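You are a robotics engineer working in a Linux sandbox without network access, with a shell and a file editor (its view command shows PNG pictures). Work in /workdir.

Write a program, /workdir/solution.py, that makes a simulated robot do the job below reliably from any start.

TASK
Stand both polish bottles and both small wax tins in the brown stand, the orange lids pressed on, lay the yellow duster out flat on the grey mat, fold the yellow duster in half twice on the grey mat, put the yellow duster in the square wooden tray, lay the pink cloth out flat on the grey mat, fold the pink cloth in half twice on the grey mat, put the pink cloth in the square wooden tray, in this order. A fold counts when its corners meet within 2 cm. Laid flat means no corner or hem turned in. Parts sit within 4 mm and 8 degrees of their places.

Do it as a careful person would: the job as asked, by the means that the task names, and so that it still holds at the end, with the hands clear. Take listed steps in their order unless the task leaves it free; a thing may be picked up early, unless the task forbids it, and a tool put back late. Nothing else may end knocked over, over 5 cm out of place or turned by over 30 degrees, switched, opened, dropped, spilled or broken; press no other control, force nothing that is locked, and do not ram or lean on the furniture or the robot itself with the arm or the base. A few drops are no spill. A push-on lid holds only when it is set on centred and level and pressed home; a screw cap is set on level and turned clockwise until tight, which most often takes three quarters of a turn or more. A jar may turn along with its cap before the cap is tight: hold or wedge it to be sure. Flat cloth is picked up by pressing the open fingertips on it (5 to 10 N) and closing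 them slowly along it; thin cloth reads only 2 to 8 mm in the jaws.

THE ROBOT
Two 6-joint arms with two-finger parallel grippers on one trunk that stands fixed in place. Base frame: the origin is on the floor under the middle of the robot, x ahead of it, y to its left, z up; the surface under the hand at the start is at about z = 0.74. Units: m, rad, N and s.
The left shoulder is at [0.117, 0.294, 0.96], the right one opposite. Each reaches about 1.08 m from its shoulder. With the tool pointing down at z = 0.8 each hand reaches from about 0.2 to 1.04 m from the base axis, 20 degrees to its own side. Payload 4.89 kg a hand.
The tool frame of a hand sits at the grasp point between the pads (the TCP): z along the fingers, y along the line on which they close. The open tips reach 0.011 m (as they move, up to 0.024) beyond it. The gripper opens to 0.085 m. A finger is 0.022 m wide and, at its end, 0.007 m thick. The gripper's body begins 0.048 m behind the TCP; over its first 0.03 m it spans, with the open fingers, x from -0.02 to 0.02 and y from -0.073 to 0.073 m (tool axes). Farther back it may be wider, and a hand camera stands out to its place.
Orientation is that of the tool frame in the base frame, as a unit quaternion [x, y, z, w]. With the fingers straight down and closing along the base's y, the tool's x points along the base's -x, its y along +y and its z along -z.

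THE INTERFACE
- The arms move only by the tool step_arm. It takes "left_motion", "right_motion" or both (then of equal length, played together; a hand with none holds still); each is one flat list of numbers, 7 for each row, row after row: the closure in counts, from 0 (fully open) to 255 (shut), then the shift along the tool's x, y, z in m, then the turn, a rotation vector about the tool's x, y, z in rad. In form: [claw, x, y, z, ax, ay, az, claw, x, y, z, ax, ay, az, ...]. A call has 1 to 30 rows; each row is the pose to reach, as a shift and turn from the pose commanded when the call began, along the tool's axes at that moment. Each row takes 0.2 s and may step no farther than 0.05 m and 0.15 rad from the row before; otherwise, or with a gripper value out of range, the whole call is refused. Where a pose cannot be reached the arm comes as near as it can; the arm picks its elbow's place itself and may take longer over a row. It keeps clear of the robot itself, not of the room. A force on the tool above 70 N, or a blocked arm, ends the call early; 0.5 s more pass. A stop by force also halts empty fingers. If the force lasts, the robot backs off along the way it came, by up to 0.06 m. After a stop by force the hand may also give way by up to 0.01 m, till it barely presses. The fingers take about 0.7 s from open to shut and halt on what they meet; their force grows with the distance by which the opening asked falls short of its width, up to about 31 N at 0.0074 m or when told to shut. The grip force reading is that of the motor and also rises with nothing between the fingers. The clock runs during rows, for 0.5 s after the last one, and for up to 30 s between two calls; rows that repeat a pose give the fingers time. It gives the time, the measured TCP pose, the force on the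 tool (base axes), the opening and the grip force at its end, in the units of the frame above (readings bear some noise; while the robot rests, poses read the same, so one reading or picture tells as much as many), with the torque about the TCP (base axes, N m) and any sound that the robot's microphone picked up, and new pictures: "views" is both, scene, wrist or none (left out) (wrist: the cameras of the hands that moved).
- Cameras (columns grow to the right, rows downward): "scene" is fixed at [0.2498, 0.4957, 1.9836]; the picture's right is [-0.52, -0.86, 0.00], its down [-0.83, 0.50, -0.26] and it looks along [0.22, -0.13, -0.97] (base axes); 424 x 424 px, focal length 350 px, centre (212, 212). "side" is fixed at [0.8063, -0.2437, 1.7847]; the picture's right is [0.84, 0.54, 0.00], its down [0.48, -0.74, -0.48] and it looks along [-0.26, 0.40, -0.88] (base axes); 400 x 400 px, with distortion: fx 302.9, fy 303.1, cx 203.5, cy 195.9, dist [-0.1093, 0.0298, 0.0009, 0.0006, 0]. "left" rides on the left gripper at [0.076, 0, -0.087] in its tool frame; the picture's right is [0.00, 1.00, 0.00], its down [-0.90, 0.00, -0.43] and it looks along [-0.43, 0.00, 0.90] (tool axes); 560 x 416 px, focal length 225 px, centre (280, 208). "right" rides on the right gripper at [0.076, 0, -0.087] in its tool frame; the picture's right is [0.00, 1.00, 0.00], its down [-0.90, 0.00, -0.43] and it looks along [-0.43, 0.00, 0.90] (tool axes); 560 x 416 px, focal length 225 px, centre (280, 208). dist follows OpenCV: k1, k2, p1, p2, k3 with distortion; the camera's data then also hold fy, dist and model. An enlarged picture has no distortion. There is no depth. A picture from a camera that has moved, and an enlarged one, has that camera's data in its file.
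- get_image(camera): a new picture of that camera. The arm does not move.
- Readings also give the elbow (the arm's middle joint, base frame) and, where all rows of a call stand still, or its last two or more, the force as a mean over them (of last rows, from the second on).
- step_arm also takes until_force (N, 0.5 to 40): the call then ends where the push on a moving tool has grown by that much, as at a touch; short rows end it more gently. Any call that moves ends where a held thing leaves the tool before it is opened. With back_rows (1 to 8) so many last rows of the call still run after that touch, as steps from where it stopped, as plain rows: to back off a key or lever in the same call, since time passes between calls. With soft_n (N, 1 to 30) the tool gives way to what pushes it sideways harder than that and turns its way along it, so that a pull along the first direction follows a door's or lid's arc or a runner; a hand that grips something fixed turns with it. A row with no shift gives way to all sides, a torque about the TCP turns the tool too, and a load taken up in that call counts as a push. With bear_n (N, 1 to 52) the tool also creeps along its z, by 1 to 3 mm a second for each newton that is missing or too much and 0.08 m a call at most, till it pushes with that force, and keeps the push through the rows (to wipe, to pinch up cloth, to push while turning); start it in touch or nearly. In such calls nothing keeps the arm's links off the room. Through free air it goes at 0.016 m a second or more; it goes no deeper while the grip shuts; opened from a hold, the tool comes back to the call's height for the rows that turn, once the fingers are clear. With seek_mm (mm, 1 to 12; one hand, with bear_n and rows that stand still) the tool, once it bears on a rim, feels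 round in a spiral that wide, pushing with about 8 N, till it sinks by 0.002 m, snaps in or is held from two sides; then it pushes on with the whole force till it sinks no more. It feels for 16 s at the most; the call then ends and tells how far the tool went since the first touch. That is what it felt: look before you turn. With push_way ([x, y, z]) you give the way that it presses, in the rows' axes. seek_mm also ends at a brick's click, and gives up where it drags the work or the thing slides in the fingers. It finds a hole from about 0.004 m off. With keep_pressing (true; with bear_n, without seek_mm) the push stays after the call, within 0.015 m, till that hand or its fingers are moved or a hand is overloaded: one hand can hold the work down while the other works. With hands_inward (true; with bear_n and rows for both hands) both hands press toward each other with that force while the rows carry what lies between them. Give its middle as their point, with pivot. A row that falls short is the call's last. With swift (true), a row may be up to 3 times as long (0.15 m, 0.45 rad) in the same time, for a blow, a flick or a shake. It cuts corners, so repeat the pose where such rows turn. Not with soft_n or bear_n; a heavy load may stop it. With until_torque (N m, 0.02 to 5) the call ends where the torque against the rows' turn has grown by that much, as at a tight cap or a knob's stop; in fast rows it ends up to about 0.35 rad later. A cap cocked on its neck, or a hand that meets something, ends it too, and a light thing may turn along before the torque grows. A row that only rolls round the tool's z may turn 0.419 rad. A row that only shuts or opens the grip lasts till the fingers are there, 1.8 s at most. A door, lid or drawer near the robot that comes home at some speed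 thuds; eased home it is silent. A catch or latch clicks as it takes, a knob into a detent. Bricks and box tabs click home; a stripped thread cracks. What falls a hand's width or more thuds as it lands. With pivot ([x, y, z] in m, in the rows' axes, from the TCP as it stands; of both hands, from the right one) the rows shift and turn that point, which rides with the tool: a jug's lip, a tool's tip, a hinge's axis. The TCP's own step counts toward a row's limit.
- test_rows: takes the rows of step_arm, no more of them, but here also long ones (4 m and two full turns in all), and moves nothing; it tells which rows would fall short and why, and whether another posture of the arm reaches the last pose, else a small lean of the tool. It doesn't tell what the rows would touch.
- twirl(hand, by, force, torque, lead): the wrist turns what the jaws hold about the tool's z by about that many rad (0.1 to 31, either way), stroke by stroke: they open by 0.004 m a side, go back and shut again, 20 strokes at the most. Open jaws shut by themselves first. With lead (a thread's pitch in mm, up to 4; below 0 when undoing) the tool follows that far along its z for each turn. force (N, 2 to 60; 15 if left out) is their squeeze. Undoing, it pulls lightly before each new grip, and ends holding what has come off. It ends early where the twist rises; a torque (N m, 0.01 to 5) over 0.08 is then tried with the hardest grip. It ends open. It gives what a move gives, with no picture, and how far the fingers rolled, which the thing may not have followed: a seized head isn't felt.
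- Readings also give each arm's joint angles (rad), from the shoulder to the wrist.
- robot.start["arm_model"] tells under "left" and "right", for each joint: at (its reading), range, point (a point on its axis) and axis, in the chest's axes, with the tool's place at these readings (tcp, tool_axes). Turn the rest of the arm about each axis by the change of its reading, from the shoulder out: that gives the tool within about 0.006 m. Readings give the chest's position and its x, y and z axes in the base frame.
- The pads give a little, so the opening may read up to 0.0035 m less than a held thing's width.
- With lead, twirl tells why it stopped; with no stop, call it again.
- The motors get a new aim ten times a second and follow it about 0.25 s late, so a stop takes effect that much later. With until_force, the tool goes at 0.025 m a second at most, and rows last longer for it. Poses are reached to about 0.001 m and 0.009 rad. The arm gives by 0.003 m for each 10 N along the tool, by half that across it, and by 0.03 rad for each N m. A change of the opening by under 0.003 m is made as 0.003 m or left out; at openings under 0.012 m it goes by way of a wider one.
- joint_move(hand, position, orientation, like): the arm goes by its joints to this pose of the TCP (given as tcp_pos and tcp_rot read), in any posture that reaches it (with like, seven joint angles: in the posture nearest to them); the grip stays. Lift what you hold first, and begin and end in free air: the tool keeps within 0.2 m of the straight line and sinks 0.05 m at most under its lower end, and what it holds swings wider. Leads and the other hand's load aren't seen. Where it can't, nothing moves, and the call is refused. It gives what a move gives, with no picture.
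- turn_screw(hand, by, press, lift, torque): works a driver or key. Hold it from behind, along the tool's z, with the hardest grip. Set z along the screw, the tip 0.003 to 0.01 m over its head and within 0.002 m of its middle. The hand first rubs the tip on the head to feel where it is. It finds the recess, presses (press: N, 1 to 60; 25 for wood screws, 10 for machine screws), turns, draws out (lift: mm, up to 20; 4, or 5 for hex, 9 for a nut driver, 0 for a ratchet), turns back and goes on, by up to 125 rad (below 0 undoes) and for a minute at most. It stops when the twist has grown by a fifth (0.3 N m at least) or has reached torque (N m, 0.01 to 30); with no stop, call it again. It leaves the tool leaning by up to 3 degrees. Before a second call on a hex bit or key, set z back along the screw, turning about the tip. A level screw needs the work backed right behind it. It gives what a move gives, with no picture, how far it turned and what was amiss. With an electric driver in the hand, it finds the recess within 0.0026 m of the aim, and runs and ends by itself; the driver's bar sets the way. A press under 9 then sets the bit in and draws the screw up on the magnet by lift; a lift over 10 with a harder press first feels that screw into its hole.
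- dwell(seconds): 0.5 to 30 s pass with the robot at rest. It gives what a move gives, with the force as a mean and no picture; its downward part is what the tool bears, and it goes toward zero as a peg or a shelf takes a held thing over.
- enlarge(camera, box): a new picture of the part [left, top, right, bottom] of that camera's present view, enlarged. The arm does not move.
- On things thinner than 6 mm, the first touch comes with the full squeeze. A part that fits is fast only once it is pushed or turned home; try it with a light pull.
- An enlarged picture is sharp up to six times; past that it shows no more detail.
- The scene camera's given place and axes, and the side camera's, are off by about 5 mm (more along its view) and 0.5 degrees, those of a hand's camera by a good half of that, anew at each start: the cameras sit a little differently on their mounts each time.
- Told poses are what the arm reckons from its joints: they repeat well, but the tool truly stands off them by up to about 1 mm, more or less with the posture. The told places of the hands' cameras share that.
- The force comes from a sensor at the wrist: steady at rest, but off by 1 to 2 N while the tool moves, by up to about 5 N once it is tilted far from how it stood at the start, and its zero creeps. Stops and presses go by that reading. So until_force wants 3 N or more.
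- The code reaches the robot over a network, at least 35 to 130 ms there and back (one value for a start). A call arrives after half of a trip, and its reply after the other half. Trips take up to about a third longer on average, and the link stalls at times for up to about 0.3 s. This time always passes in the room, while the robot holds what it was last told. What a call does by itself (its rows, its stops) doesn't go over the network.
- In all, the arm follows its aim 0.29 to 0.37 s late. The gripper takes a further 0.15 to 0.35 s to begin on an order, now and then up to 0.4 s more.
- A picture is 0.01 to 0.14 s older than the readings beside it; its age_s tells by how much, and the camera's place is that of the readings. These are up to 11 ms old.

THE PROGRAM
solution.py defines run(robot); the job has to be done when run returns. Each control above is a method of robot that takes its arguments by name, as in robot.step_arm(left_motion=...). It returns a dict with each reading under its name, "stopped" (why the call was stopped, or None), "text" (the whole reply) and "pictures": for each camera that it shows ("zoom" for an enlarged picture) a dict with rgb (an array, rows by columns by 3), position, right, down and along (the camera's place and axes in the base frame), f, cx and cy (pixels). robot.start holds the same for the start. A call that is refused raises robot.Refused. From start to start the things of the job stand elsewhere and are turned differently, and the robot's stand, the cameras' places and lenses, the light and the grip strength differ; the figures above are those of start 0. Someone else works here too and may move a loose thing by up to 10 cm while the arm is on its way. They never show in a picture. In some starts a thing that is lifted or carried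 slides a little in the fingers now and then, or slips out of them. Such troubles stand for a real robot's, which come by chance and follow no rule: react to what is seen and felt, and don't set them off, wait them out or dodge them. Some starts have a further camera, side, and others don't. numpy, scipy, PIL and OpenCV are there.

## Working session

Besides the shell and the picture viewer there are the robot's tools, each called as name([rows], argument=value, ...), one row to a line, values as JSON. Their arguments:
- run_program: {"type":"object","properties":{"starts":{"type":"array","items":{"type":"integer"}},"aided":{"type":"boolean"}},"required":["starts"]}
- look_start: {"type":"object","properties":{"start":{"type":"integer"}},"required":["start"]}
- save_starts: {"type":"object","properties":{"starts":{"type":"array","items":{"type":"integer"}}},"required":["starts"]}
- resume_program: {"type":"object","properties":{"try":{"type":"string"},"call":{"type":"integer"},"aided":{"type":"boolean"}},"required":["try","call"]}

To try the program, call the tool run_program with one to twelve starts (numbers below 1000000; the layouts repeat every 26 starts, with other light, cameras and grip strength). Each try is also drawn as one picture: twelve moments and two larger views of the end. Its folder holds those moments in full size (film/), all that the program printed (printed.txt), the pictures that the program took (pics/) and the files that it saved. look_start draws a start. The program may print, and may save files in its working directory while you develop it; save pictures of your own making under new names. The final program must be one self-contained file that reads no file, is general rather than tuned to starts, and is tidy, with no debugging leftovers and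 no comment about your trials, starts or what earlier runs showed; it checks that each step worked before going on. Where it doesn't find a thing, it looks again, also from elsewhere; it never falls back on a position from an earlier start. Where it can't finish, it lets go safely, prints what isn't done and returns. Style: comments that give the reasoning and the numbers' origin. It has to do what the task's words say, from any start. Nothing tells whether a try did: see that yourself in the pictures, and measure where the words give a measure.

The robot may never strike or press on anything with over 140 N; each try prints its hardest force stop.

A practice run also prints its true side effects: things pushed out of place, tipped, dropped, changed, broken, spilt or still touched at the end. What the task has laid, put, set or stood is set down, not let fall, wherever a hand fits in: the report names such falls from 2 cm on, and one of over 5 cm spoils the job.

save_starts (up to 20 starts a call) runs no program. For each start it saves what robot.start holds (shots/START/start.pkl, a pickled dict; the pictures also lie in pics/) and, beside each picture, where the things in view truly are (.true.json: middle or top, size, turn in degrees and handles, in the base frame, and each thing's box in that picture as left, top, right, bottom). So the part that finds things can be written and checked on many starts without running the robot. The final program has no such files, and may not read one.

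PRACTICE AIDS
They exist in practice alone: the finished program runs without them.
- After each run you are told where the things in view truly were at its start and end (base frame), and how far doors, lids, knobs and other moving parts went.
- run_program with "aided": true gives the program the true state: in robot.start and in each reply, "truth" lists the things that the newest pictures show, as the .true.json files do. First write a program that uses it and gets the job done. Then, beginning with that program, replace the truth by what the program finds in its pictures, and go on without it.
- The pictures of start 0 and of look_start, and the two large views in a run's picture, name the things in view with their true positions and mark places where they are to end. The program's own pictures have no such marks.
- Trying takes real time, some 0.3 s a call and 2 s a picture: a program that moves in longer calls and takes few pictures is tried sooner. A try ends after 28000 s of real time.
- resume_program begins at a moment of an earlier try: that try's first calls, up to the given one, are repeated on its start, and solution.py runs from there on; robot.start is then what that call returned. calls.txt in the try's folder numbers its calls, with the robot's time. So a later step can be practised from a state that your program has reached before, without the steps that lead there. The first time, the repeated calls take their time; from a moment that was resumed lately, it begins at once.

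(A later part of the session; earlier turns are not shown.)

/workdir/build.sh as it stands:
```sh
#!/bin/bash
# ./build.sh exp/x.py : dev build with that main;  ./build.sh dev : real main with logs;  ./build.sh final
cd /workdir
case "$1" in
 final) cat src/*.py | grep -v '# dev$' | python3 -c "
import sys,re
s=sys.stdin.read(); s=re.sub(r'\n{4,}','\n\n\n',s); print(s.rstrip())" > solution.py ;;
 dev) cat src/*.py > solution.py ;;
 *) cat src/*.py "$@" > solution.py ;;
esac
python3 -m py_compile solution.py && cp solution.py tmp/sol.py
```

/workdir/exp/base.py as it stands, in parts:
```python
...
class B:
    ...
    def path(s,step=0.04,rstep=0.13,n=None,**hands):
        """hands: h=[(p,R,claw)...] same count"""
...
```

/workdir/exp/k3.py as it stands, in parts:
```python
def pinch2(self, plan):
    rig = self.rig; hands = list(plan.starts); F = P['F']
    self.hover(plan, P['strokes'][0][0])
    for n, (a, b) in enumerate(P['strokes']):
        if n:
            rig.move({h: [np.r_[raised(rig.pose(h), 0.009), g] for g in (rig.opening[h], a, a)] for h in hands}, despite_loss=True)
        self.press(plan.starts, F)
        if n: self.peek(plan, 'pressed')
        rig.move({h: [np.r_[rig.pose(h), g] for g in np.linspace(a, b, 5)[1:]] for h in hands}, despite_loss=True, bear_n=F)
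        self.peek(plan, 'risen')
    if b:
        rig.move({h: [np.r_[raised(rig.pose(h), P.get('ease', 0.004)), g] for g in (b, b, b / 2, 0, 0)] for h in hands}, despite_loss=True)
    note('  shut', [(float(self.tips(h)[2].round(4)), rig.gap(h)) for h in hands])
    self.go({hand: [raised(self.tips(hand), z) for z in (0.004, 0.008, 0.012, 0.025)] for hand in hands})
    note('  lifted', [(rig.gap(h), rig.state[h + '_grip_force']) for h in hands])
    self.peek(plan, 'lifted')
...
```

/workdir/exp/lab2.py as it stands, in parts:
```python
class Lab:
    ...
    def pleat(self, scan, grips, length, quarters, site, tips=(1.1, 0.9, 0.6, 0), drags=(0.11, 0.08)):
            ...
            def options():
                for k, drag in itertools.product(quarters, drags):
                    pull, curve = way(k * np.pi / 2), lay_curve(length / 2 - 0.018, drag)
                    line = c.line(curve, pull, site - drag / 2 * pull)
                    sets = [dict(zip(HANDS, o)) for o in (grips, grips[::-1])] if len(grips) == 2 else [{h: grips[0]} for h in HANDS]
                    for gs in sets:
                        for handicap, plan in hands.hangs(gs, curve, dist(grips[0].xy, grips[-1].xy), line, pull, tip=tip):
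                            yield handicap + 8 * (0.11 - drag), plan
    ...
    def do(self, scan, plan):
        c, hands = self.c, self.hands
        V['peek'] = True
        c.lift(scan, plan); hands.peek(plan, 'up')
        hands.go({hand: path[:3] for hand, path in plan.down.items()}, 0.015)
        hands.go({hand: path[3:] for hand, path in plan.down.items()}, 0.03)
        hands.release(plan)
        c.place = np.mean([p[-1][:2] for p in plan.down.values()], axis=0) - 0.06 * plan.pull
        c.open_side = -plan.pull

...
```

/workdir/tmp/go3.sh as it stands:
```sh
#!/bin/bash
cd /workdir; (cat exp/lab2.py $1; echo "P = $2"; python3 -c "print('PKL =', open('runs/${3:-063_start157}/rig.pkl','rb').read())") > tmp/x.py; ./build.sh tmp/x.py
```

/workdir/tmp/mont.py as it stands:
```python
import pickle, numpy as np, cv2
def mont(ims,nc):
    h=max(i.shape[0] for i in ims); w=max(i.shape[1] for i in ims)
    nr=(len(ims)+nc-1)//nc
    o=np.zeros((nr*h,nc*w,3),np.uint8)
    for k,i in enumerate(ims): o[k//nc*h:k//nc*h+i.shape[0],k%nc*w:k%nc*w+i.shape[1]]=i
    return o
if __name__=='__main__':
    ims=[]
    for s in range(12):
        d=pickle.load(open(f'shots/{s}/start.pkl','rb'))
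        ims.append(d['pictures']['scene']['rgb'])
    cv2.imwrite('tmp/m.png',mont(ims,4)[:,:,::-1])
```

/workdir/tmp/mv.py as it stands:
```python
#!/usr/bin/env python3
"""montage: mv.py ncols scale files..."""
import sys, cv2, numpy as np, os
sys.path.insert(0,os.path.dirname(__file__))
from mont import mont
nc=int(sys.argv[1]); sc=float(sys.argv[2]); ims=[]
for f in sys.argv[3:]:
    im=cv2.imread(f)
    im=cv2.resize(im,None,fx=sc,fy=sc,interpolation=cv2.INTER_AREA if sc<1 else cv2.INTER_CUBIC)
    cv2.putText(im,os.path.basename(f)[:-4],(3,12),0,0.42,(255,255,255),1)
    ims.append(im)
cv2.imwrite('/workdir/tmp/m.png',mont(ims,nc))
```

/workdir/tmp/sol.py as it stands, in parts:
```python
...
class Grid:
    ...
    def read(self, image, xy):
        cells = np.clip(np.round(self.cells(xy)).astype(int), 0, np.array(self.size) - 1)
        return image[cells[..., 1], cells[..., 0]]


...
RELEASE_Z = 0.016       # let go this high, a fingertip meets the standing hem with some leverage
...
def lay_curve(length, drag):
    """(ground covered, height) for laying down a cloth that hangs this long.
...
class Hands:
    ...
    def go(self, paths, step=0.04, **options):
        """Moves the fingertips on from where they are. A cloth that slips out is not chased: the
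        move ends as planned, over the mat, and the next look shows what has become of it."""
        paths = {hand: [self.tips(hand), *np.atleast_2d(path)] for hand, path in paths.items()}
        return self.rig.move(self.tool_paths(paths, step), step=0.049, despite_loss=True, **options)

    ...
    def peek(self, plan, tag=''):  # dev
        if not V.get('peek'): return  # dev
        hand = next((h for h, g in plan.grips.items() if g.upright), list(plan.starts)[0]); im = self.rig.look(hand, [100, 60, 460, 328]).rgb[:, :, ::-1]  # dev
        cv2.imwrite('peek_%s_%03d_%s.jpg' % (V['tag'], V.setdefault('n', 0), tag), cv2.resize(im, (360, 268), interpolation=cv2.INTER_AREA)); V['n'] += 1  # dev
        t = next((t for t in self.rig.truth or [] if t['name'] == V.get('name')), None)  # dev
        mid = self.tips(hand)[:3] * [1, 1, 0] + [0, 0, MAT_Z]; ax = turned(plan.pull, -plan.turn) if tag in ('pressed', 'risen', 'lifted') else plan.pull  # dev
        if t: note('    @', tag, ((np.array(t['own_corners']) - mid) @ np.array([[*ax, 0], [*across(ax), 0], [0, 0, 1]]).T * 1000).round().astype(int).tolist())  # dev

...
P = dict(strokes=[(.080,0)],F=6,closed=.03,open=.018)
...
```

```bash
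cd /workdir; grep -n "def halvings" -A75 old/src_1900/60_cloth.py; cat runs/067_start157/log.txt
```

```text
434:    def halvings(self, grips, length, pulls, site=None):
435-        """Ways to hang the cloth from its middle line and lay it down, for less and less tip."""
436-        for tip in (1.1, 0.9, 0.6, 0.0):
437-            yield list(self.hangs_by_two(grips, length / 2 - 0.018, dist(grips[0].xy, grips[1].xy), (0.11, 0.08), pulls, site, tip=tip))
438-
439-    def fold_once(self, scan):
440-        """Both hands pinch up the middles of the long hems, so that the halves hang level, and lay
441-        them down sideways: only a strip that lies lengthwise can be taken by both hands again.
442-
443-        The half that leads comes to lie below. A corner of it that curls up would be turned under.
444-        """
445-        k = int(scan.hems[1].length + scan.hems[3].length > scan.hems[0].length + scan.hems[2].length)
446-        grips = [Grip(hem.at(hem.length / 2) + INSET_GRIP * hem.inward, hem.along, TUCK, pleat=True) for hem in scan.hems[k::2]]
447-        curls = [(hem, max(scan.peak(end, 0.03) for end in hem.ends)) for hem in scan.hems[1 - k::2]]
448-        plan = None
449-        for options in self.halvings(grips, LONG, (1, 3)) if self.on_mat(scan.outline, 0.004) else ():
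450-            plan = plan or self.hands.easiest((handicap + 25 * curl, option) for handicap, option in options
451-                                              for hem, curl in curls if option.leads(-hem.inward))
452-        if not plan or (dist(scan.middle, self.site) > 0.06 and max(np.hypot(*q[4:]) for q in plan.starts.values()) > 0.25):
453-            return self.bring_near(scan)
454-        self.stage = FLAT
455-        note('FOLD1', 'tip', plan.tip, round(dist(plan.down[LEFT][0][:2], plan.down[LEFT][-1][:2]), 3), 'span', round(dist(plan.grips[LEFT].xy, plan.grips[RIGHT].xy), 3), plan.pull.round(2), round(plan.turn, 2), [q[4:].round(2) for q in plan.starts.values()])  # dev
456-        self.hang(scan, plan)
457-        self.open_side = -plan.pull
458-
459-    def fold_again(self, scan):
460-        """The same across the strip, laid down toward the robot and within the right arm's reach.
461-
462-        Right on the first fold a pinch twists the halves, so that hand keeps 36 mm away from it.
463-        """
464-        closed = scan.hems[self.side(scan, -self.open_side)]
465-        free = scan.hems[self.side(scan, self.open_side)]
466-        grips = [Grip(hem.at(hem.length / 2) + inset * hem.inward, hem.along, 0.04, 10)
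467-                 for hem, inset in ((closed, 0.036), (free, INSET_GRIP))]
468-        site = np.clip([0.55, -0.05], self.rig.mat - MAT_HALF + 0.12, self.rig.mat + MAT_HALF - 0.12)
469-        plan = None
470-        for options in self.halvings(grips, SHORT, (2,), site):
471-            plan = plan or self.hands.easiest(options)
472-        if not plan:
473-            if dist(scan.middle, self.site) > 0.02 and self.slide(scan, self.site - scan.middle):
474-                return
475-            raise Trouble('no second fold is within reach')
476-        note('FOLD2', 'tip', plan.tip, round(dist(plan.down[LEFT][0][:2], plan.down[LEFT][-1][:2]), 3), 'span', round(dist(plan.grips[LEFT].xy, plan.grips[RIGHT].xy), 3), plan.pull.round(2), round(plan.turn, 2), [q[4:].round(2) for q in plan.starts.values()])  # dev
477-        self.hang(scan, plan)
478-        self.closed_side = way(bearing(-closed.inward) + plan.turn)
479-        self.ridge_side, self.open_side = plan.pull, -plan.pull
480-
481-    def stow(self, scan):
482-        """The right hand takes the second fold by its middle, and lays the cloth in the tray.
483-
484-        Pinched 26 mm deep, the fold stands up in the jaws with all four layers, and they hang
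485-        square. 8 mm less catches the outer layer alone; 8 mm more bunches them.
486-        """
487-        rig, tray = self.rig, self.tray
488-        tray.find()
489-        ridge = scan.hems[self.side(scan, self.ridge_side)]
490-        depth = 0.026 + 0.002 * len(self.missed)
491-        depth += float(self.hands.chance.choice([-0.001, 0.002]))  # dev
492-        grip = edge_grip(ridge.at(ridge.length / 2), ridge.inward, depth, tilt=-0.08, layers=4)
493-        length = ((scan.outline - ridge.middle) @ ridge.inward).max() - 0.015
494-        # The hems come down 15 mm inside one wall, and the open fingers end 8 mm short of the other.
495-        start, end = -0.100, 0.078
496-
497-        def options():
498-            for pull in way(bearing(tray.along) + np.arange(4) * np.pi / 2).T:
499-                for handicap, plan in self.hands.hangs({RIGHT: grip}, length, 0, tray.middle + start * pull, pull, end - start - length,
500-                                                       tray.level, np.array([tray.middle[0], grip.xy[1]])):
501-                    if not plan.leads(grip.inward):     # a hand that leans sideways would hold the cloth askew
502-                        yield handicap + 6 * np.abs(within_reach(RIGHT, plan.down[RIGHT], TIPS)[:, 4:] @ across(pull)).max(), plan
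503-
504-        rig.boxes.pop('tray')
505-        try:
506-            plan = self.hands.easiest(options())
507-            if not plan:
508-                raise Trouble('the way to the tray is out of reach')
509-            note('STOW', round(depth, 3), plan.pull.round(2), round(plan.turn, 2), round(length, 3), plan.starts[RIGHT][4:].round(2), within_reach(RIGHT, plan.up[RIGHT], TIPS)[:, 4:].round(2).max(axis=0), within_reach(RIGHT, plan.down[RIGHT], TIPS)[[0, -1], 4:].round(2).tolist())  # dev
  plans 24 4.15
PLEAT tip 1.1 [-1.  0.] 0.01 {'left': array([-1.58, -0.  , -0.35]), 'right': array([1.56, 0.  , 0.35])}
P {'strokes': [(0.08, 0)], 'F': 6, 'closed': 0.03, 'open': 0.018}
    @ risen [[-113, 20, 11], [110, 21, 4], [111, 24, 5], [-103, 19, 8]]
  shut [(0.7424, 0.0064), (0.7452, 0.006)]
  lifted [(0.006, 18.4), (0.0048, 33.8)]
    @ lifted [[-108, 21, 10], [106, 20, 6], [98, 27, 4], [-97, 21, 7]]
    @ up [[-15, 20, 71], [12, 15, 73], [9, 19, 78], [-16, 23, 89]]
  laid 307.0 [0.0048, 0.0044]
    @ laid [[-117, 13, 16], [-115, 17, 1], [-97, 23, 4], [-99, 22, 13]]
END [[10, 6, 17], [8, 2, 1], [-10, -4, 4], [-7, -3, 13]] E2 26 xy 22
```

```bash
cd /workdir; sed -i 's/    if b:$/    if b and not P.get("hold"):/; s/        if n: self.peek(plan, .pressed.)/        self.peek(plan, "pressed")/' exp/k3.py; sed -i "s/np.linspace(a, b, 5)\[1:\]\]/[*np.linspace(a, b, 5)[1:], b]]/" exp/k3.py; grep -n "linspace\|hold" exp/k3.py; tmp/go3.sh exp/k3.py "dict(strokes=[(.066,0.010)],F=6,closed=.03,open=.018,hold=1)"; sed -n 1,140p src/30_rig.py
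```

```text
11:        rig.move({h: [np.r_[rig.pose(h), g] for g in [*np.linspace(a, b, 5)[1:], b]] for h in hands}, despite_loss=True, bear_n=F)
13:    if b and not P.get("hold"):

# ---------------------------------------------------------------------------------------------
# The robot: moves, looks and what it has learnt about its cameras and the bench
# ---------------------------------------------------------------------------------------------
TRAVEL_Z = 0.93     # the fingertips clear the bottles in the stand (0.84) by 6 cm


class Rig:
    def __init__(self, robot):
        self.robot = robot
        self.state = robot.start
        self.opening = {hand: JAW for hand in HANDS}
        self.mount = {hand: np.zeros(6) for hand in HANDS}
        self.grey = {}      # the mat's colour as each hand's camera sees it
        self.pressed = False
        self.snaps = 0
        self.caution = 0.0  # more room that is asked for after the robot has balked at a free move
        self.mat = None
        self.corner = np.array([np.inf, np.inf])    # where the two walls meet
        self.boxes = {}     # things to keep clear of, each as its lowest and its highest corner

    # ----- readings

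    def axes(self, hand):
        return Rotation.from_quat(self.state[hand + '_tcp_rot']).as_matrix()

    def pose(self, hand):
        place = np.array(self.state[hand + '_tcp_pos'])
        return posed(place, self.axes(hand), heading(hand, place) + SIDE[hand] * self.state[hand + '_joint angles'][6])

    def gap(self, hand):
        return self.state[hand + '_finger_gap']

    def force(self, hand):
        return np.array(self.state.get(hand + '_mean force', self.state[hand + '_wrist_force']))

    def on_bench(self, xy, margin=0.0):
        return np.all((BENCH[0] - margin < xy - self.mat) & (xy - self.mat < BENCH[1] + margin), axis=-1)

    # ----- moving

    def clearance(self, paths, resting=None):
        """The least room to walls, bench and other arm along dense paths; below 0 if out of reach.
        A hand with no path stays where it is, or at its resting pose if one is given."""
        poses = {**(resting or {hand: self.pose(hand) for hand in HANDS}), **paths}
        arms = {hand: Posture(hand, poses[hand]) for hand in HANDS}
        if not all(arms[hand].in_reach().all() for hand in paths):
            return -1.0
        return min([arms[LEFT].gap_to(arms[RIGHT]).min()]
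                   + [arms[hand].room(self.corner, self.boxes.values()).min() for hand in paths])

    def move(self, paths, gap=None, step=0.045, hold=0, despite_loss=False, **options):
        """Takes each hand through its waypoints and returns why it stopped, if asked to stop.

        A waypoint is a pose, or a pose with the opening as a seventh number. gap is an opening to
        go to on the way to the first waypoint, hold a number of rows to stand still at the end.
        With despite_loss the move goes on to its end even if a held thing leaves the fingers.
        """
        full = {}
        for hand, path in paths.items():
            full[hand] = [np.r_[self.pose(hand), self.opening[hand]]]
            for q in np.atleast_2d(path) if np.ndim(path[0]) == 0 else path:
                opening = q[6] if len(q) > 6 else full[hand][-1][6] if gap is None else gap
                full[hand].append(np.r_[q[:6], opening])
            full[hand] += full[hand][-1:] * hold
        rows = blend(full, step)
        while len(next(iter(rows.values()))):
            ends = {hand: rows[hand][:30][-1] for hand in rows}
            shift = max(dist(self.pose(hand)[:3], ends[hand][:3]) for hand in rows)
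            motions = {hand + '_motion': self._rows(hand, rows[hand][:30]) for hand in rows}
            try:
                self.state = self.robot.step_arm(**motions, **options)
            except self.robot.Refused as refusal:
                raise Trouble(str(refusal)) from refusal
            ex = [l for l in self.state['text'].split('\n') if not l.startswith(('time', 'left_', 'right_', 'chest', 'left joints', 'right joints', 'pictures')) and 'changed by as much' not in l]  # dev
            if ex: note('  !!', self.state['time'], ex)  # dev
            self.opening.update({hand: ends[hand][6] for hand in rows})
            self.snaps += any('snap' in line for line in self.state['text'].split('\n') if 'heard' in line)
            stopped = self.state['stopped']
            if stopped and 'as much as was asked' in stopped:
                return stopped
            lost = stopped and despite_loss and re.search(r'row (\d+).*left the tool', stopped)
            if stopped and not lost:
                raise Trouble(stopped)
            # A press leaves the hand's aim up to 2 cm under its place, so the next lift ends low.
            limit = 0.03 if self.pressed else 0.012
            self.pressed = 'bear_n' in options or (self.pressed and shift < 0.01)
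            if not (self.pressed or lost) and any(dist(self.pose(hand)[:3], ends[hand][:3]) > limit for hand in rows):
                raise Trouble('a hand fell short of its pose')
            done = int(lost[1]) - 1 if lost else 30
            rows = blend({hand: [np.r_[self.pose(hand), self.opening[hand]], *rows[hand][done:]] for hand in rows}, 0.049)
        return None

    def _rows(self, hand, poses):
        """Poses as step_arm rows: shifts and turns from the present pose, in the tool's axes."""
        axes = self.axes(hand)
        shift = (poses[:, :3] - self.state[hand + '_tcp_pos']) @ axes
        turn = Rotation.from_matrix(axes.T @ frames(poses)).as_rotvec()
        closure = np.clip(255 * (1 - poses[:, 6] / JAW), 0, 255)
        return np.column_stack([closure, shift, turn]).ravel().tolist()

    def set_gap(self, hands, gap, **options):
        return self.move({hand: self.pose(hand) for hand in hands}, gap, **options)

    def withdraw(self, hands, by):
        """Takes empty hands straight up. Leaving a pressed thing can be told as its loss, which is no matter."""
        self.move({hand: within_reach(hand, [raised(self.pose(hand), z) for z in (by / 2, by)]) for hand in hands},
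                  despite_loss=True)

    def keep_clear_of(self, name, middle, along, half, top):
        """Notes a box on the bench, with 15 mm to spare for the open fingers."""
        extent = np.abs(along) * half[0] + np.abs(across(along)) * half[1] + 0.015
        self.boxes[name] = (np.r_[middle - extent, 0], np.r_[middle + extent, top + 0.015])

    @staticmethod
    def route(starts, goals, floor):
        """Dense paths to the goals that rise to floor first and come down from it last."""
        paths = {}
        for hand, goal in goals.items():
            here = starts[hand]
            far = dist(here[:2], goal[:2]) > 0.02 or abs(here[3] - goal[3]) > 0.2
            low = floor if far else 0
            paths[hand] = [here, at_height(here, max(here[2], low)), at_height(goal, max(goal[2], low)), goal]
        dense = blend(paths)
        moving = np.any([np.abs(np.diff(np.vstack([paths[hand][0], dense[hand]]), axis=0)).max(axis=1) > 1e-6
                         for hand in goals], axis=0)
        moving[-1] = True
        return {hand: within_reach(hand, dense[hand][moving]) for hand in goals}

    def travel(self, goals, gap=None, floor=TRAVEL_Z, hold=0):
        """Free moves to the goals: together if there is room, else in turn, higher up or by way of the parks."""
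        def orders(aims):
            singly = [{hand: aims[hand]} for hand in aims]
            return [[aims], singly, singly[::-1]][:2 * len(aims) - 1]

        self.get_clear()
        best = (-0.015, None)       # the balls stand out from the true arm by more than that
        detours = [[]] + orders({hand: self.park(hand) for hand in HANDS})
        if len(goals) == 2:
            # The hands turn while they are still well apart.
```

resume_program(try="064_start157", call=146, aided=true)

```text
start 157: the program ran to its end; ended at 301 s after 18 calls; force stops 0; side effects: none; picture: runs/068_start157/film.png
truly, at the start (base frame, m): small wax tin middle [0.49, -0.154, 0.758], turned -113.0 degrees; polish bottle middle [0.591, -0.221, 0.783], turned 154.0 degrees; small wax tin middle [0.478, -0.073, 0.758], turned -165.0 degrees; polish bottle middle [0.575, -0.33, 0.783], turned -5.0 degrees; orange tin lid middle [0.567, -0.112, 0.747], turned -169.0 degrees; orange tin lid middle [0.643, -0.133, 0.747], turned -80.0 degrees; yellow duster middle [0.531, 0.687, 0.758], its own corners [[0.51, 0.57, 0.741], [0.57, 0.651, 0.741], [0.497, 0.799, 0.749], [0.545, 0.599, 0.75]], 20% lying open; grey mat top [0.755, 0.205, 0.742], turned -90.0 degrees; cloth tray top [0.936, -0.217, 0.747], turned -91.0 degrees; pink cloth middle [0.806, 0.578, 0.761], its own corners [[0.834, 0.679, 0.741], [0.806, 0.602, 0.741], [0.798, 0.528, 0.781], [0.788, 0.659, 0.742]], 24% lying open; brown polish stand middle [0.74, -0.206, 0.755], turned -90.0 degrees
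truly, at the end (base frame, m): small wax tin middle [0.49, -0.154, 0.758], turned -113.0 degrees; polish bottle middle [0.591, -0.221, 0.783], turned 154.0 degrees; small wax tin middle [0.478, -0.073, 0.758], turned -165.0 degrees; polish bottle middle [0.575, -0.33, 0.783], turned -5.0 degrees; orange tin lid middle [0.567, -0.112, 0.747], turned -169.0 degrees; orange tin lid middle [0.643, -0.133, 0.747], turned -80.0 degrees; yellow duster middle [0.663, 0.198, 0.748], its own corners [[0.756, 0.118, 0.751], [0.556, 0.132, 0.747], [0.554, 0.132, 0.748], [0.752, 0.121, 0.751]], 35% lying open; grey mat top [0.755, 0.205, 0.742], turned -90.0 degrees; cloth tray top [0.936, -0.217, 0.747], turned -91.0 degrees; pink cloth middle [0.806, 0.578, 0.761], its own corners [[0.834, 0.679, 0.741], [0.806, 0.602, 0.741], [0.798, 0.528, 0.781], [0.788, 0.659, 0.742]], 24% lying open; brown polish stand middle [0.74, -0.206, 0.755], turned -90.0 degrees
```

```bash
cd /workdir; cat runs/068*/log.txt; tmp/go3.sh exp/k3.py "dict(strokes=[(.066,0)],F=6,closed=.03,open=.018)"
```

```text
  plans 24 4.15
PLEAT tip 1.1 [-1.  0.] 0.01 {'left': array([-1.58, -0.  , -0.35]), 'right': array([1.56, 0.  , 0.35])}
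P {'strokes': [(0.066, 0.01)], 'F': 6, 'closed': 0.03, 'open': 0.018, 'hold': 1}
    @ pressed [[-148, 18, 9], [144, 20, 5], [149, 18, 5], [-145, 13, 11]]
    @ risen [[-121, 17, 9], [117, 16, 5], [123, 14, 5], [-116, 14, 10]]
  shut [(0.7429, 0.01), (0.744, 0.0104)]
  lifted [(0.0085, 0.2), (0.01, 0.1)]
    @ lifted [[-124, 20, 9], [113, 14, 4], [118, 14, 4], [-119, 17, 10]]
  !! 288.0 ['stopped in row 5 (right hand): the held thing left the tool; the commanded pose is now the measured one']
    @ up [[18, -106, 9], [218, -120, 5], [220, -120, 6], [22, -109, 9]]
  laid 298.6 [0.0085, 0.01]
    @ laid [[-226, -106, 9], [-26, -120, 5], [-24, -120, 6], [-222, -109, 9]]
END [[101, -8, 9], [-99, 6, 5], [-101, 6, 6], [97, -5, 9]] E2 203 xy 202
```

resume_program(try="064_start157", call=146, aided=true)

```text
start 157: the program ran to its end; ended at 302 s after 17 calls; force stops 0; side effects: none; picture: runs/069_start157/film.png
truly, at the start (base frame, m): small wax tin middle [0.49, -0.154, 0.758], turned -113.0 degrees; polish bottle middle [0.591, -0.221, 0.783], turned 154.0 degrees; small wax tin middle [0.478, -0.073, 0.758], turned -165.0 degrees; polish bottle middle [0.575, -0.33, 0.783], turned -5.0 degrees; orange tin lid middle [0.567, -0.112, 0.747], turned -169.0 degrees; orange tin lid middle [0.643, -0.133, 0.747], turned -80.0 degrees; yellow duster middle [0.531, 0.687, 0.758], its own corners [[0.51, 0.57, 0.741], [0.57, 0.651, 0.741], [0.497, 0.799, 0.749], [0.545, 0.599, 0.75]], 20% lying open; grey mat top [0.755, 0.205, 0.742], turned -90.0 degrees; cloth tray top [0.936, -0.217, 0.747], turned -91.0 degrees; pink cloth middle [0.806, 0.578, 0.761], its own corners [[0.834, 0.679, 0.741], [0.806, 0.602, 0.741], [0.798, 0.528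, 0.781], [0.788, 0.659, 0.742]], 24% lying open; brown polish stand middle [0.74, -0.206, 0.755], turned -90.0 degrees
truly, at the end (base frame, m): small wax tin middle [0.49, -0.154, 0.758], turned -113.0 degrees; polish bottle middle [0.591, -0.221, 0.783], turned 154.0 degrees; small wax tin middle [0.478, -0.073, 0.758], turned -165.0 degrees; polish bottle middle [0.575, -0.33, 0.783], turned -5.0 degrees; orange tin lid middle [0.567, -0.112, 0.747], turned -169.0 degrees; orange tin lid middle [0.643, -0.133, 0.747], turned -80.0 degrees; yellow duster middle [0.577, 0.071, 0.748], its own corners [[0.665, 0.017, 0.757], [0.633, -0.003, 0.743], [0.618, -0.005, 0.759], [0.648, 0.01, 0.766]], 27% lying open; grey mat top [0.755, 0.205, 0.742], turned -90.0 degrees; cloth tray top [0.936, -0.217, 0.747], turned -91.0 degrees; pink cloth middle [0.806, 0.578, 0.761], its own corners [[0.834, 0.679, 0.741], [0.806, 0.602, 0.741], [0.798, 0.528, 0.781], [0.788, 0.659, 0.742]], 24% lying open; brown polish stand middle [0.74, -0.206, 0.755], turned -90.0 degrees
```

```bash
cd /workdir; cat runs/069*/log.txt
```

```text
  plans 24 4.15
PLEAT tip 1.1 [-1.  0.] 0.01 {'left': array([-1.58, -0.  , -0.35]), 'right': array([1.56, 0.  , 0.35])}
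P {'strokes': [(0.066, 0)], 'F': 6, 'closed': 0.03, 'open': 0.018}
    @ pressed [[-148, 18, 9], [144, 20, 5], [149, 19, 5], [-145, 13, 11]]
    @ risen [[-119, 20, 10], [114, 17, 4], [119, 17, 5], [-112, 18, 10]]
  shut [(0.7438, 0.004), (0.7442, 0.0036)]
  lifted [(0.004, 34.2), (0.0036, 33.6)]
    @ lifted [[-120, 17, 10], [110, 16, 4], [114, 16, 5], [-112, 15, 10]]
    @ up [[-15, 5, 59], [11, 11, 74], [11, 16, 76], [-23, 12, 81]]
  laid 298.8 [0.0036, 0.0036]
    @ laid [[-134, -5, 15], [-102, 15, 1], [-86, 17, 17], [-117, 2, 24]]
END [[24, 12, 15], [-8, -8, 1], [-23, -10, 17], [7, 5, 24]] E2 52 xy 52
```

```bash
cd /workdir; ls runs/069_start157 runs/069_start157/film; python3 tmp/mv.py 3 1.2 runs/069_start157/peek* runs/069_start157/snap*
```

```text
runs/069_start157:
calls.txt
film
film.png
log.txt
peek_a_000_pressed.jpg
peek_a_001_risen.jpg
peek_a_002_lifted.jpg
peek_a_003_up.jpg
peek_a_004_laid.jpg
pics
printed.txt
snap_end.jpg
solution.py

runs/069_start157/film:
00_272s.png
01_272s.png
02_272s.png
03_287s.png
04_287s.png
05_287s.png
06_287s.png
07_287s.png
08_287s.png
09_302s.png
10_302s.png
11_302s.png
```

View /workdir/tmp/m.png

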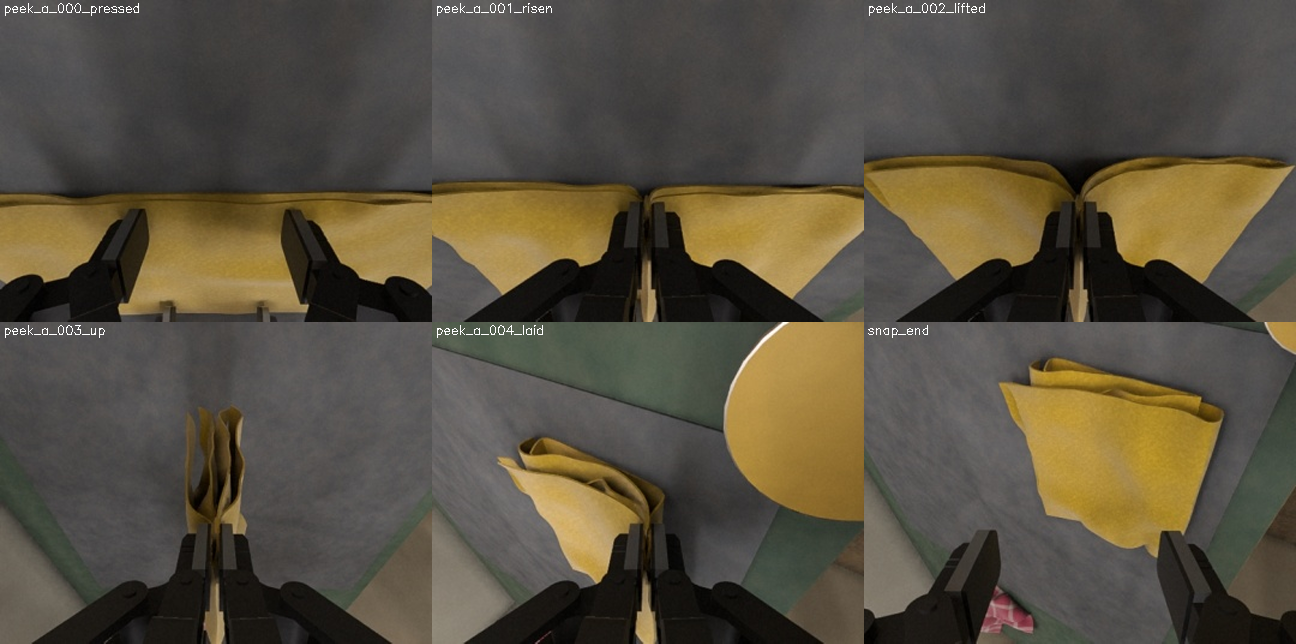

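View /workdir/runs/069_start157/film.png

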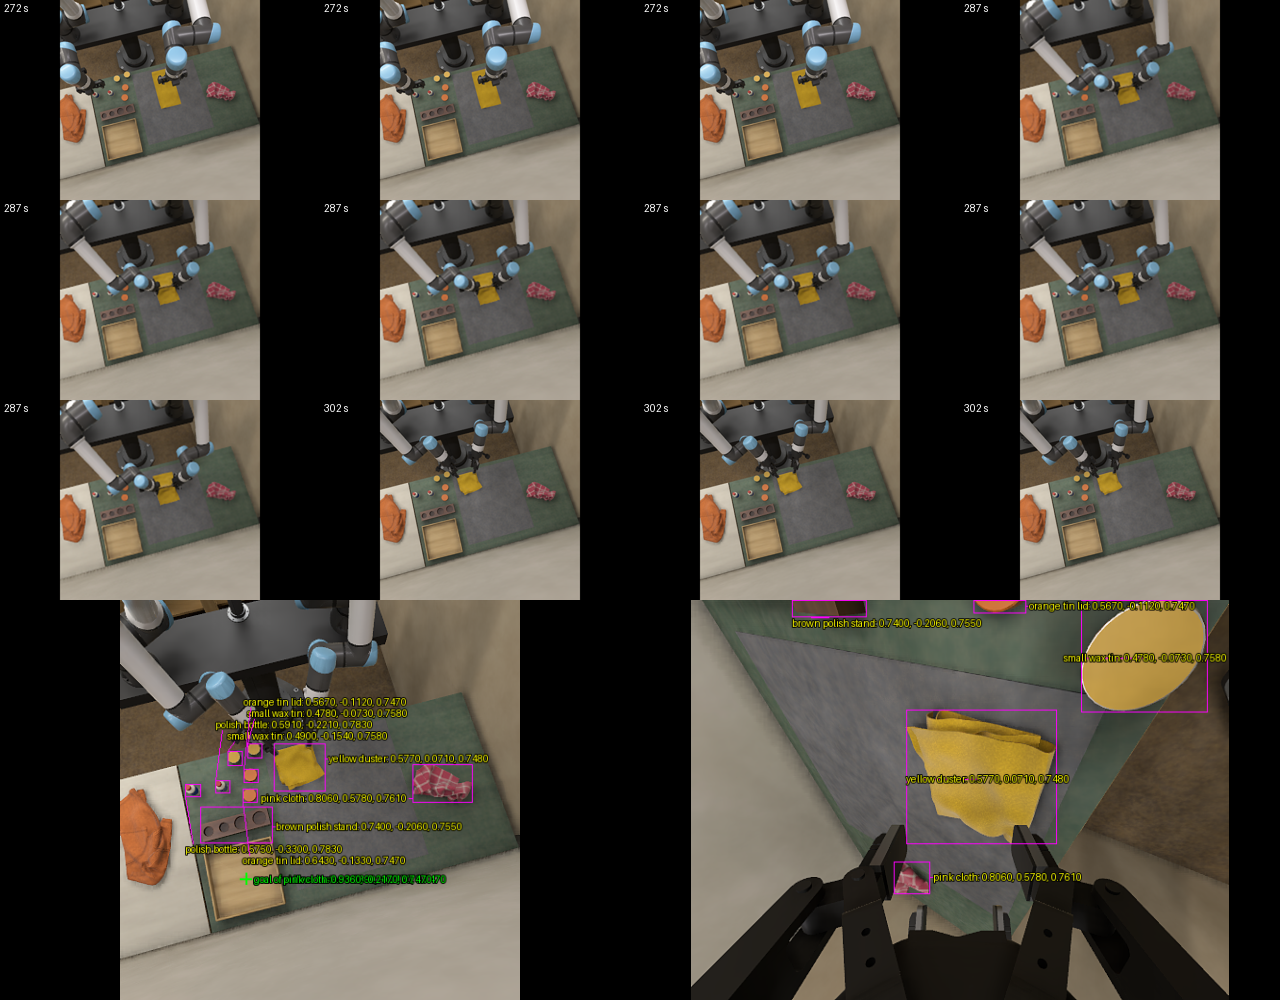

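```bash
cd /workdir; python3 - <<'E'
import re
s=open('exp/lab2.py').read()
s=s.replace("lay_curve(length / 2 - 0.018, drag)","lay2(length / 2 - grips[0].gap / 2 + P.get('dl', 0), drag)")
s="""

def lay2(length, drag):
    return np.array([[0, length + 0.03], [0.1 * drag, length + 0.008], [drag, 0.87 * length],
                     [0.4 * length + 0.95 * drag, 0.54 * length + 0.011],
                     [length + 0.85 * drag, RELEASE_Z + 0.012], [length + drag + 0.005, RELEASE_Z]])
"""+s
s=s.replace("""        hands.go({hand: path[3:] for hand, path in plan.down.items()}, 0.03)
""","""        hands.peek(plan, 'trail')
        hands.go({hand: path[3:4] for hand, path in plan.down.items()}, 0.03)
        hands.peek(plan, 'half')
        hands.go({hand: path[4:] for hand, path in plan.down.items()}, 0.03)
""")
s=s.replace("""        hands.go({hand: path[:3] for hand, path in plan.down.items()}, 0.015)
""","""        hands.go({hand: path[:1] for hand, path in plan.down.items()}, 0.015)
        hands.peek(plan, 'tipped')
        hands.go({hand: path[1:3] for hand, path in plan.down.items()}, 0.015)
""")
open('exp/lab2.py','w').write(s)
E
tmp/go3.sh exp/k3.py "dict(strokes=[(.066,0)],F=6,closed=.03,open=.018)"
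```

```text
(no output)
```

resume_program(try="064_start157", call=146, aided=true)

```text
start 157: the program ran to its end; ended at 307 s after 22 calls; force stops 0; side effects: none; picture: runs/070_start157/film.png
truly, at the start (base frame, m): small wax tin middle [0.49, -0.154, 0.758], turned -113.0 degrees; polish bottle middle [0.591, -0.221, 0.783], turned 154.0 degrees; small wax tin middle [0.478, -0.073, 0.758], turned -165.0 degrees; polish bottle middle [0.575, -0.33, 0.783], turned -5.0 degrees; orange tin lid middle [0.567, -0.112, 0.747], turned -169.0 degrees; orange tin lid middle [0.643, -0.133, 0.747], turned -80.0 degrees; yellow duster middle [0.531, 0.687, 0.758], its own corners [[0.51, 0.57, 0.741], [0.57, 0.651, 0.741], [0.497, 0.799, 0.749], [0.545, 0.599, 0.75]], 20% lying open; grey mat top [0.755, 0.205, 0.742], turned -90.0 degrees; cloth tray top [0.936, -0.217, 0.747], turned -91.0 degrees; pink cloth middle [0.806, 0.578, 0.761], its own corners [[0.834, 0.679, 0.741], [0.806, 0.602, 0.741], [0.798, 0.528, 0.781], [0.788, 0.659, 0.742]], 24% lying open; brown polish stand middle [0.74, -0.206, 0.755], turned -90.0 degrees
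truly, at the end (base frame, m): small wax tin middle [0.49, -0.154, 0.758], turned -113.0 degrees; polish bottle middle [0.591, -0.221, 0.783], turned 154.0 degrees; small wax tin middle [0.478, -0.073, 0.758], turned -165.0 degrees; polish bottle middle [0.575, -0.33, 0.783], turned -5.0 degrees; orange tin lid middle [0.567, -0.112, 0.747], turned -169.0 degrees; orange tin lid middle [0.643, -0.133, 0.747], turned -80.0 degrees; yellow duster middle [0.579, 0.07, 0.747], its own corners [[0.671, 0.013, 0.751], [0.644, -0.005, 0.744], [0.642, -0.005, 0.743], [0.643, -0.004, 0.756]], 27% lying open; grey mat top [0.755, 0.205, 0.742], turned -90.0 degrees; cloth tray top [0.936, -0.217, 0.747], turned -91.0 degrees; pink cloth middle [0.806, 0.578, 0.761], its own corners [[0.834, 0.679, 0.741], [0.806, 0.602, 0.741], [0.798, 0.528, 0.781], [0.788, 0.659, 0.742]], 24% lying open; brown polish stand middle [0.74, -0.206, 0.755], turned -90.0 degrees
```

```bash
cd /workdir; cat runs/070*/log.txt; python3 tmp/mv.py 3 1.2 runs/070_start157/peek* runs/070_start157/snap*
```

```text
  plans 24 4.15
PLEAT tip 1.1 [-1.  0.] 0.01 {'left': array([-1.58, -0.  , -0.35]), 'right': array([1.56, 0.  , 0.35])}
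P {'strokes': [(0.066, 0)], 'F': 6, 'closed': 0.03, 'open': 0.018}
    @ pressed [[-148, 18, 9], [144, 20, 5], [149, 18, 5], [-145, 13, 11]]
    @ risen [[-119, 19, 9], [114, 18, 4], [119, 17, 4], [-113, 17, 9]]
  shut [(0.7428, 0.0075), (0.7442, 0.0036)]
  lifted [(0.0072, 7.2), (0.0036, 33.6)]
    @ lifted [[-120, 15, 10], [110, 17, 4], [115, 16, 4], [-113, 14, 10]]
    @ up [[-24, 7, 50], [9, 19, 68], [10, 16, 66], [-23, 17, 71]]
    @ tipped [[-26, -4, 16], [-5, 17, 33], [-5, 15, 29], [-25, 13, 47]]
    @ trail [[-79, -5, 4], [-48, 16, 3], [-48, 14, 1], [-59, 14, 14]]
    @ half [[-102, -5, 10], [-77, 14, 2], [-75, 14, 1], [-76, 15, 7]]
  laid 303.6 [0.0068, 0.0036]
    @ laid [[-139, -1, 9], [-113, 17, 2], [-111, 17, 1], [-112, 16, 14]]
END [[21, 13, 9], [-6, -5, 2], [-8, -5, 1], [-7, -4, 14]] E2 35 xy 34
```

View /workdir/tmp/m.png

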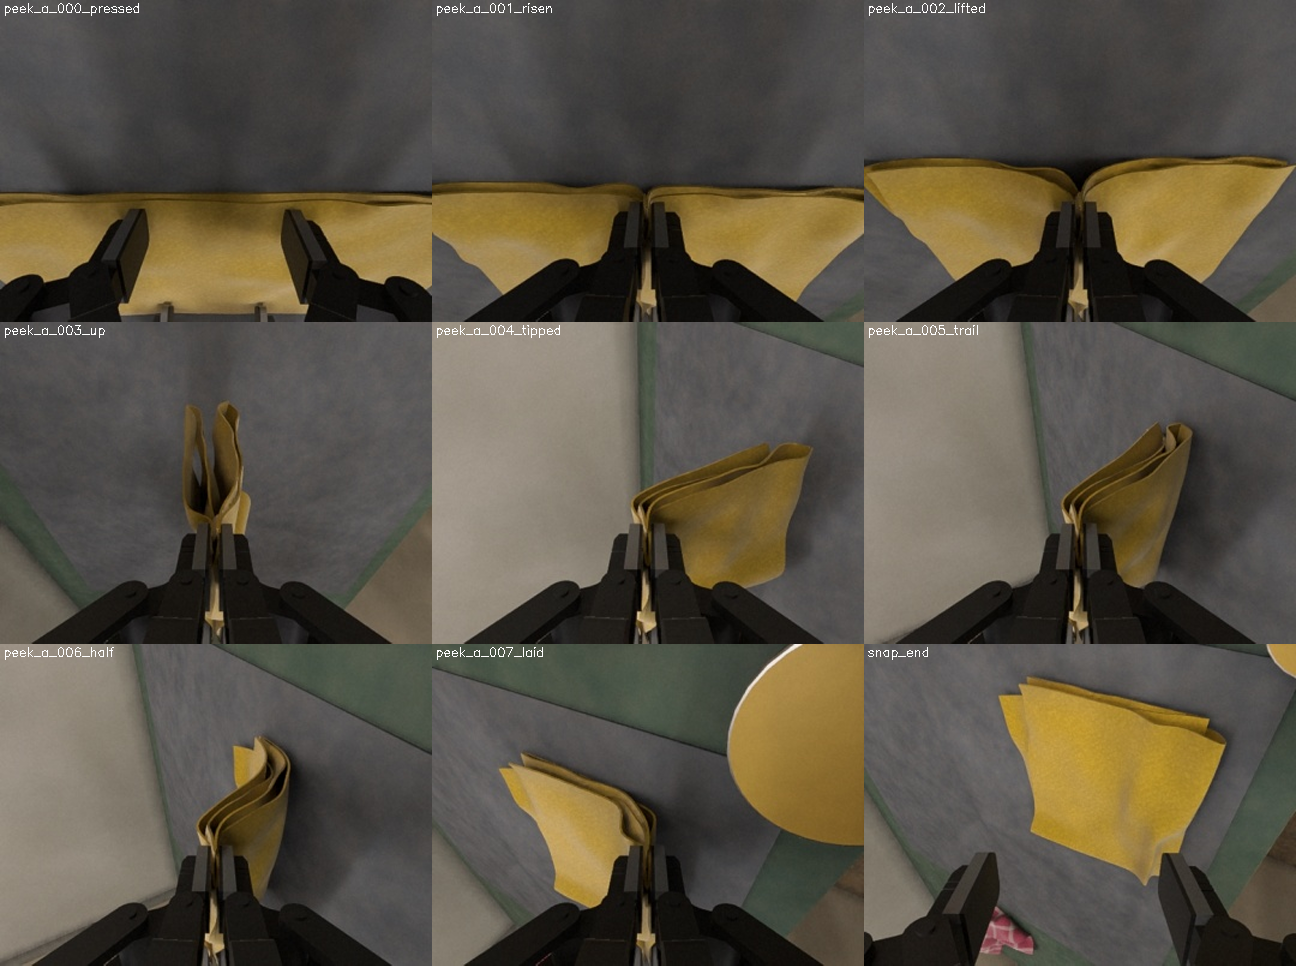

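```bash
cd /workdir; sed -i "s|length / 2 - grips\[0\].gap / 2 + P.get('dl', 0)|length / 2 - sum(a - b for a, b in P['strokes']) / 2 + P.get('dl', 0)|" exp/lab2.py; sed -i "/hands.peek(plan, 'trail')/d; /hands.peek(plan, 'half')/d; /hands.peek(plan, 'tipped')/d" exp/lab2.py; tmp/go3.sh exp/k3.py "dict(strokes=[(.08,.044),(.08,0)],F=6,closed=.03,open=.018)"
```

```text
(no output)
```

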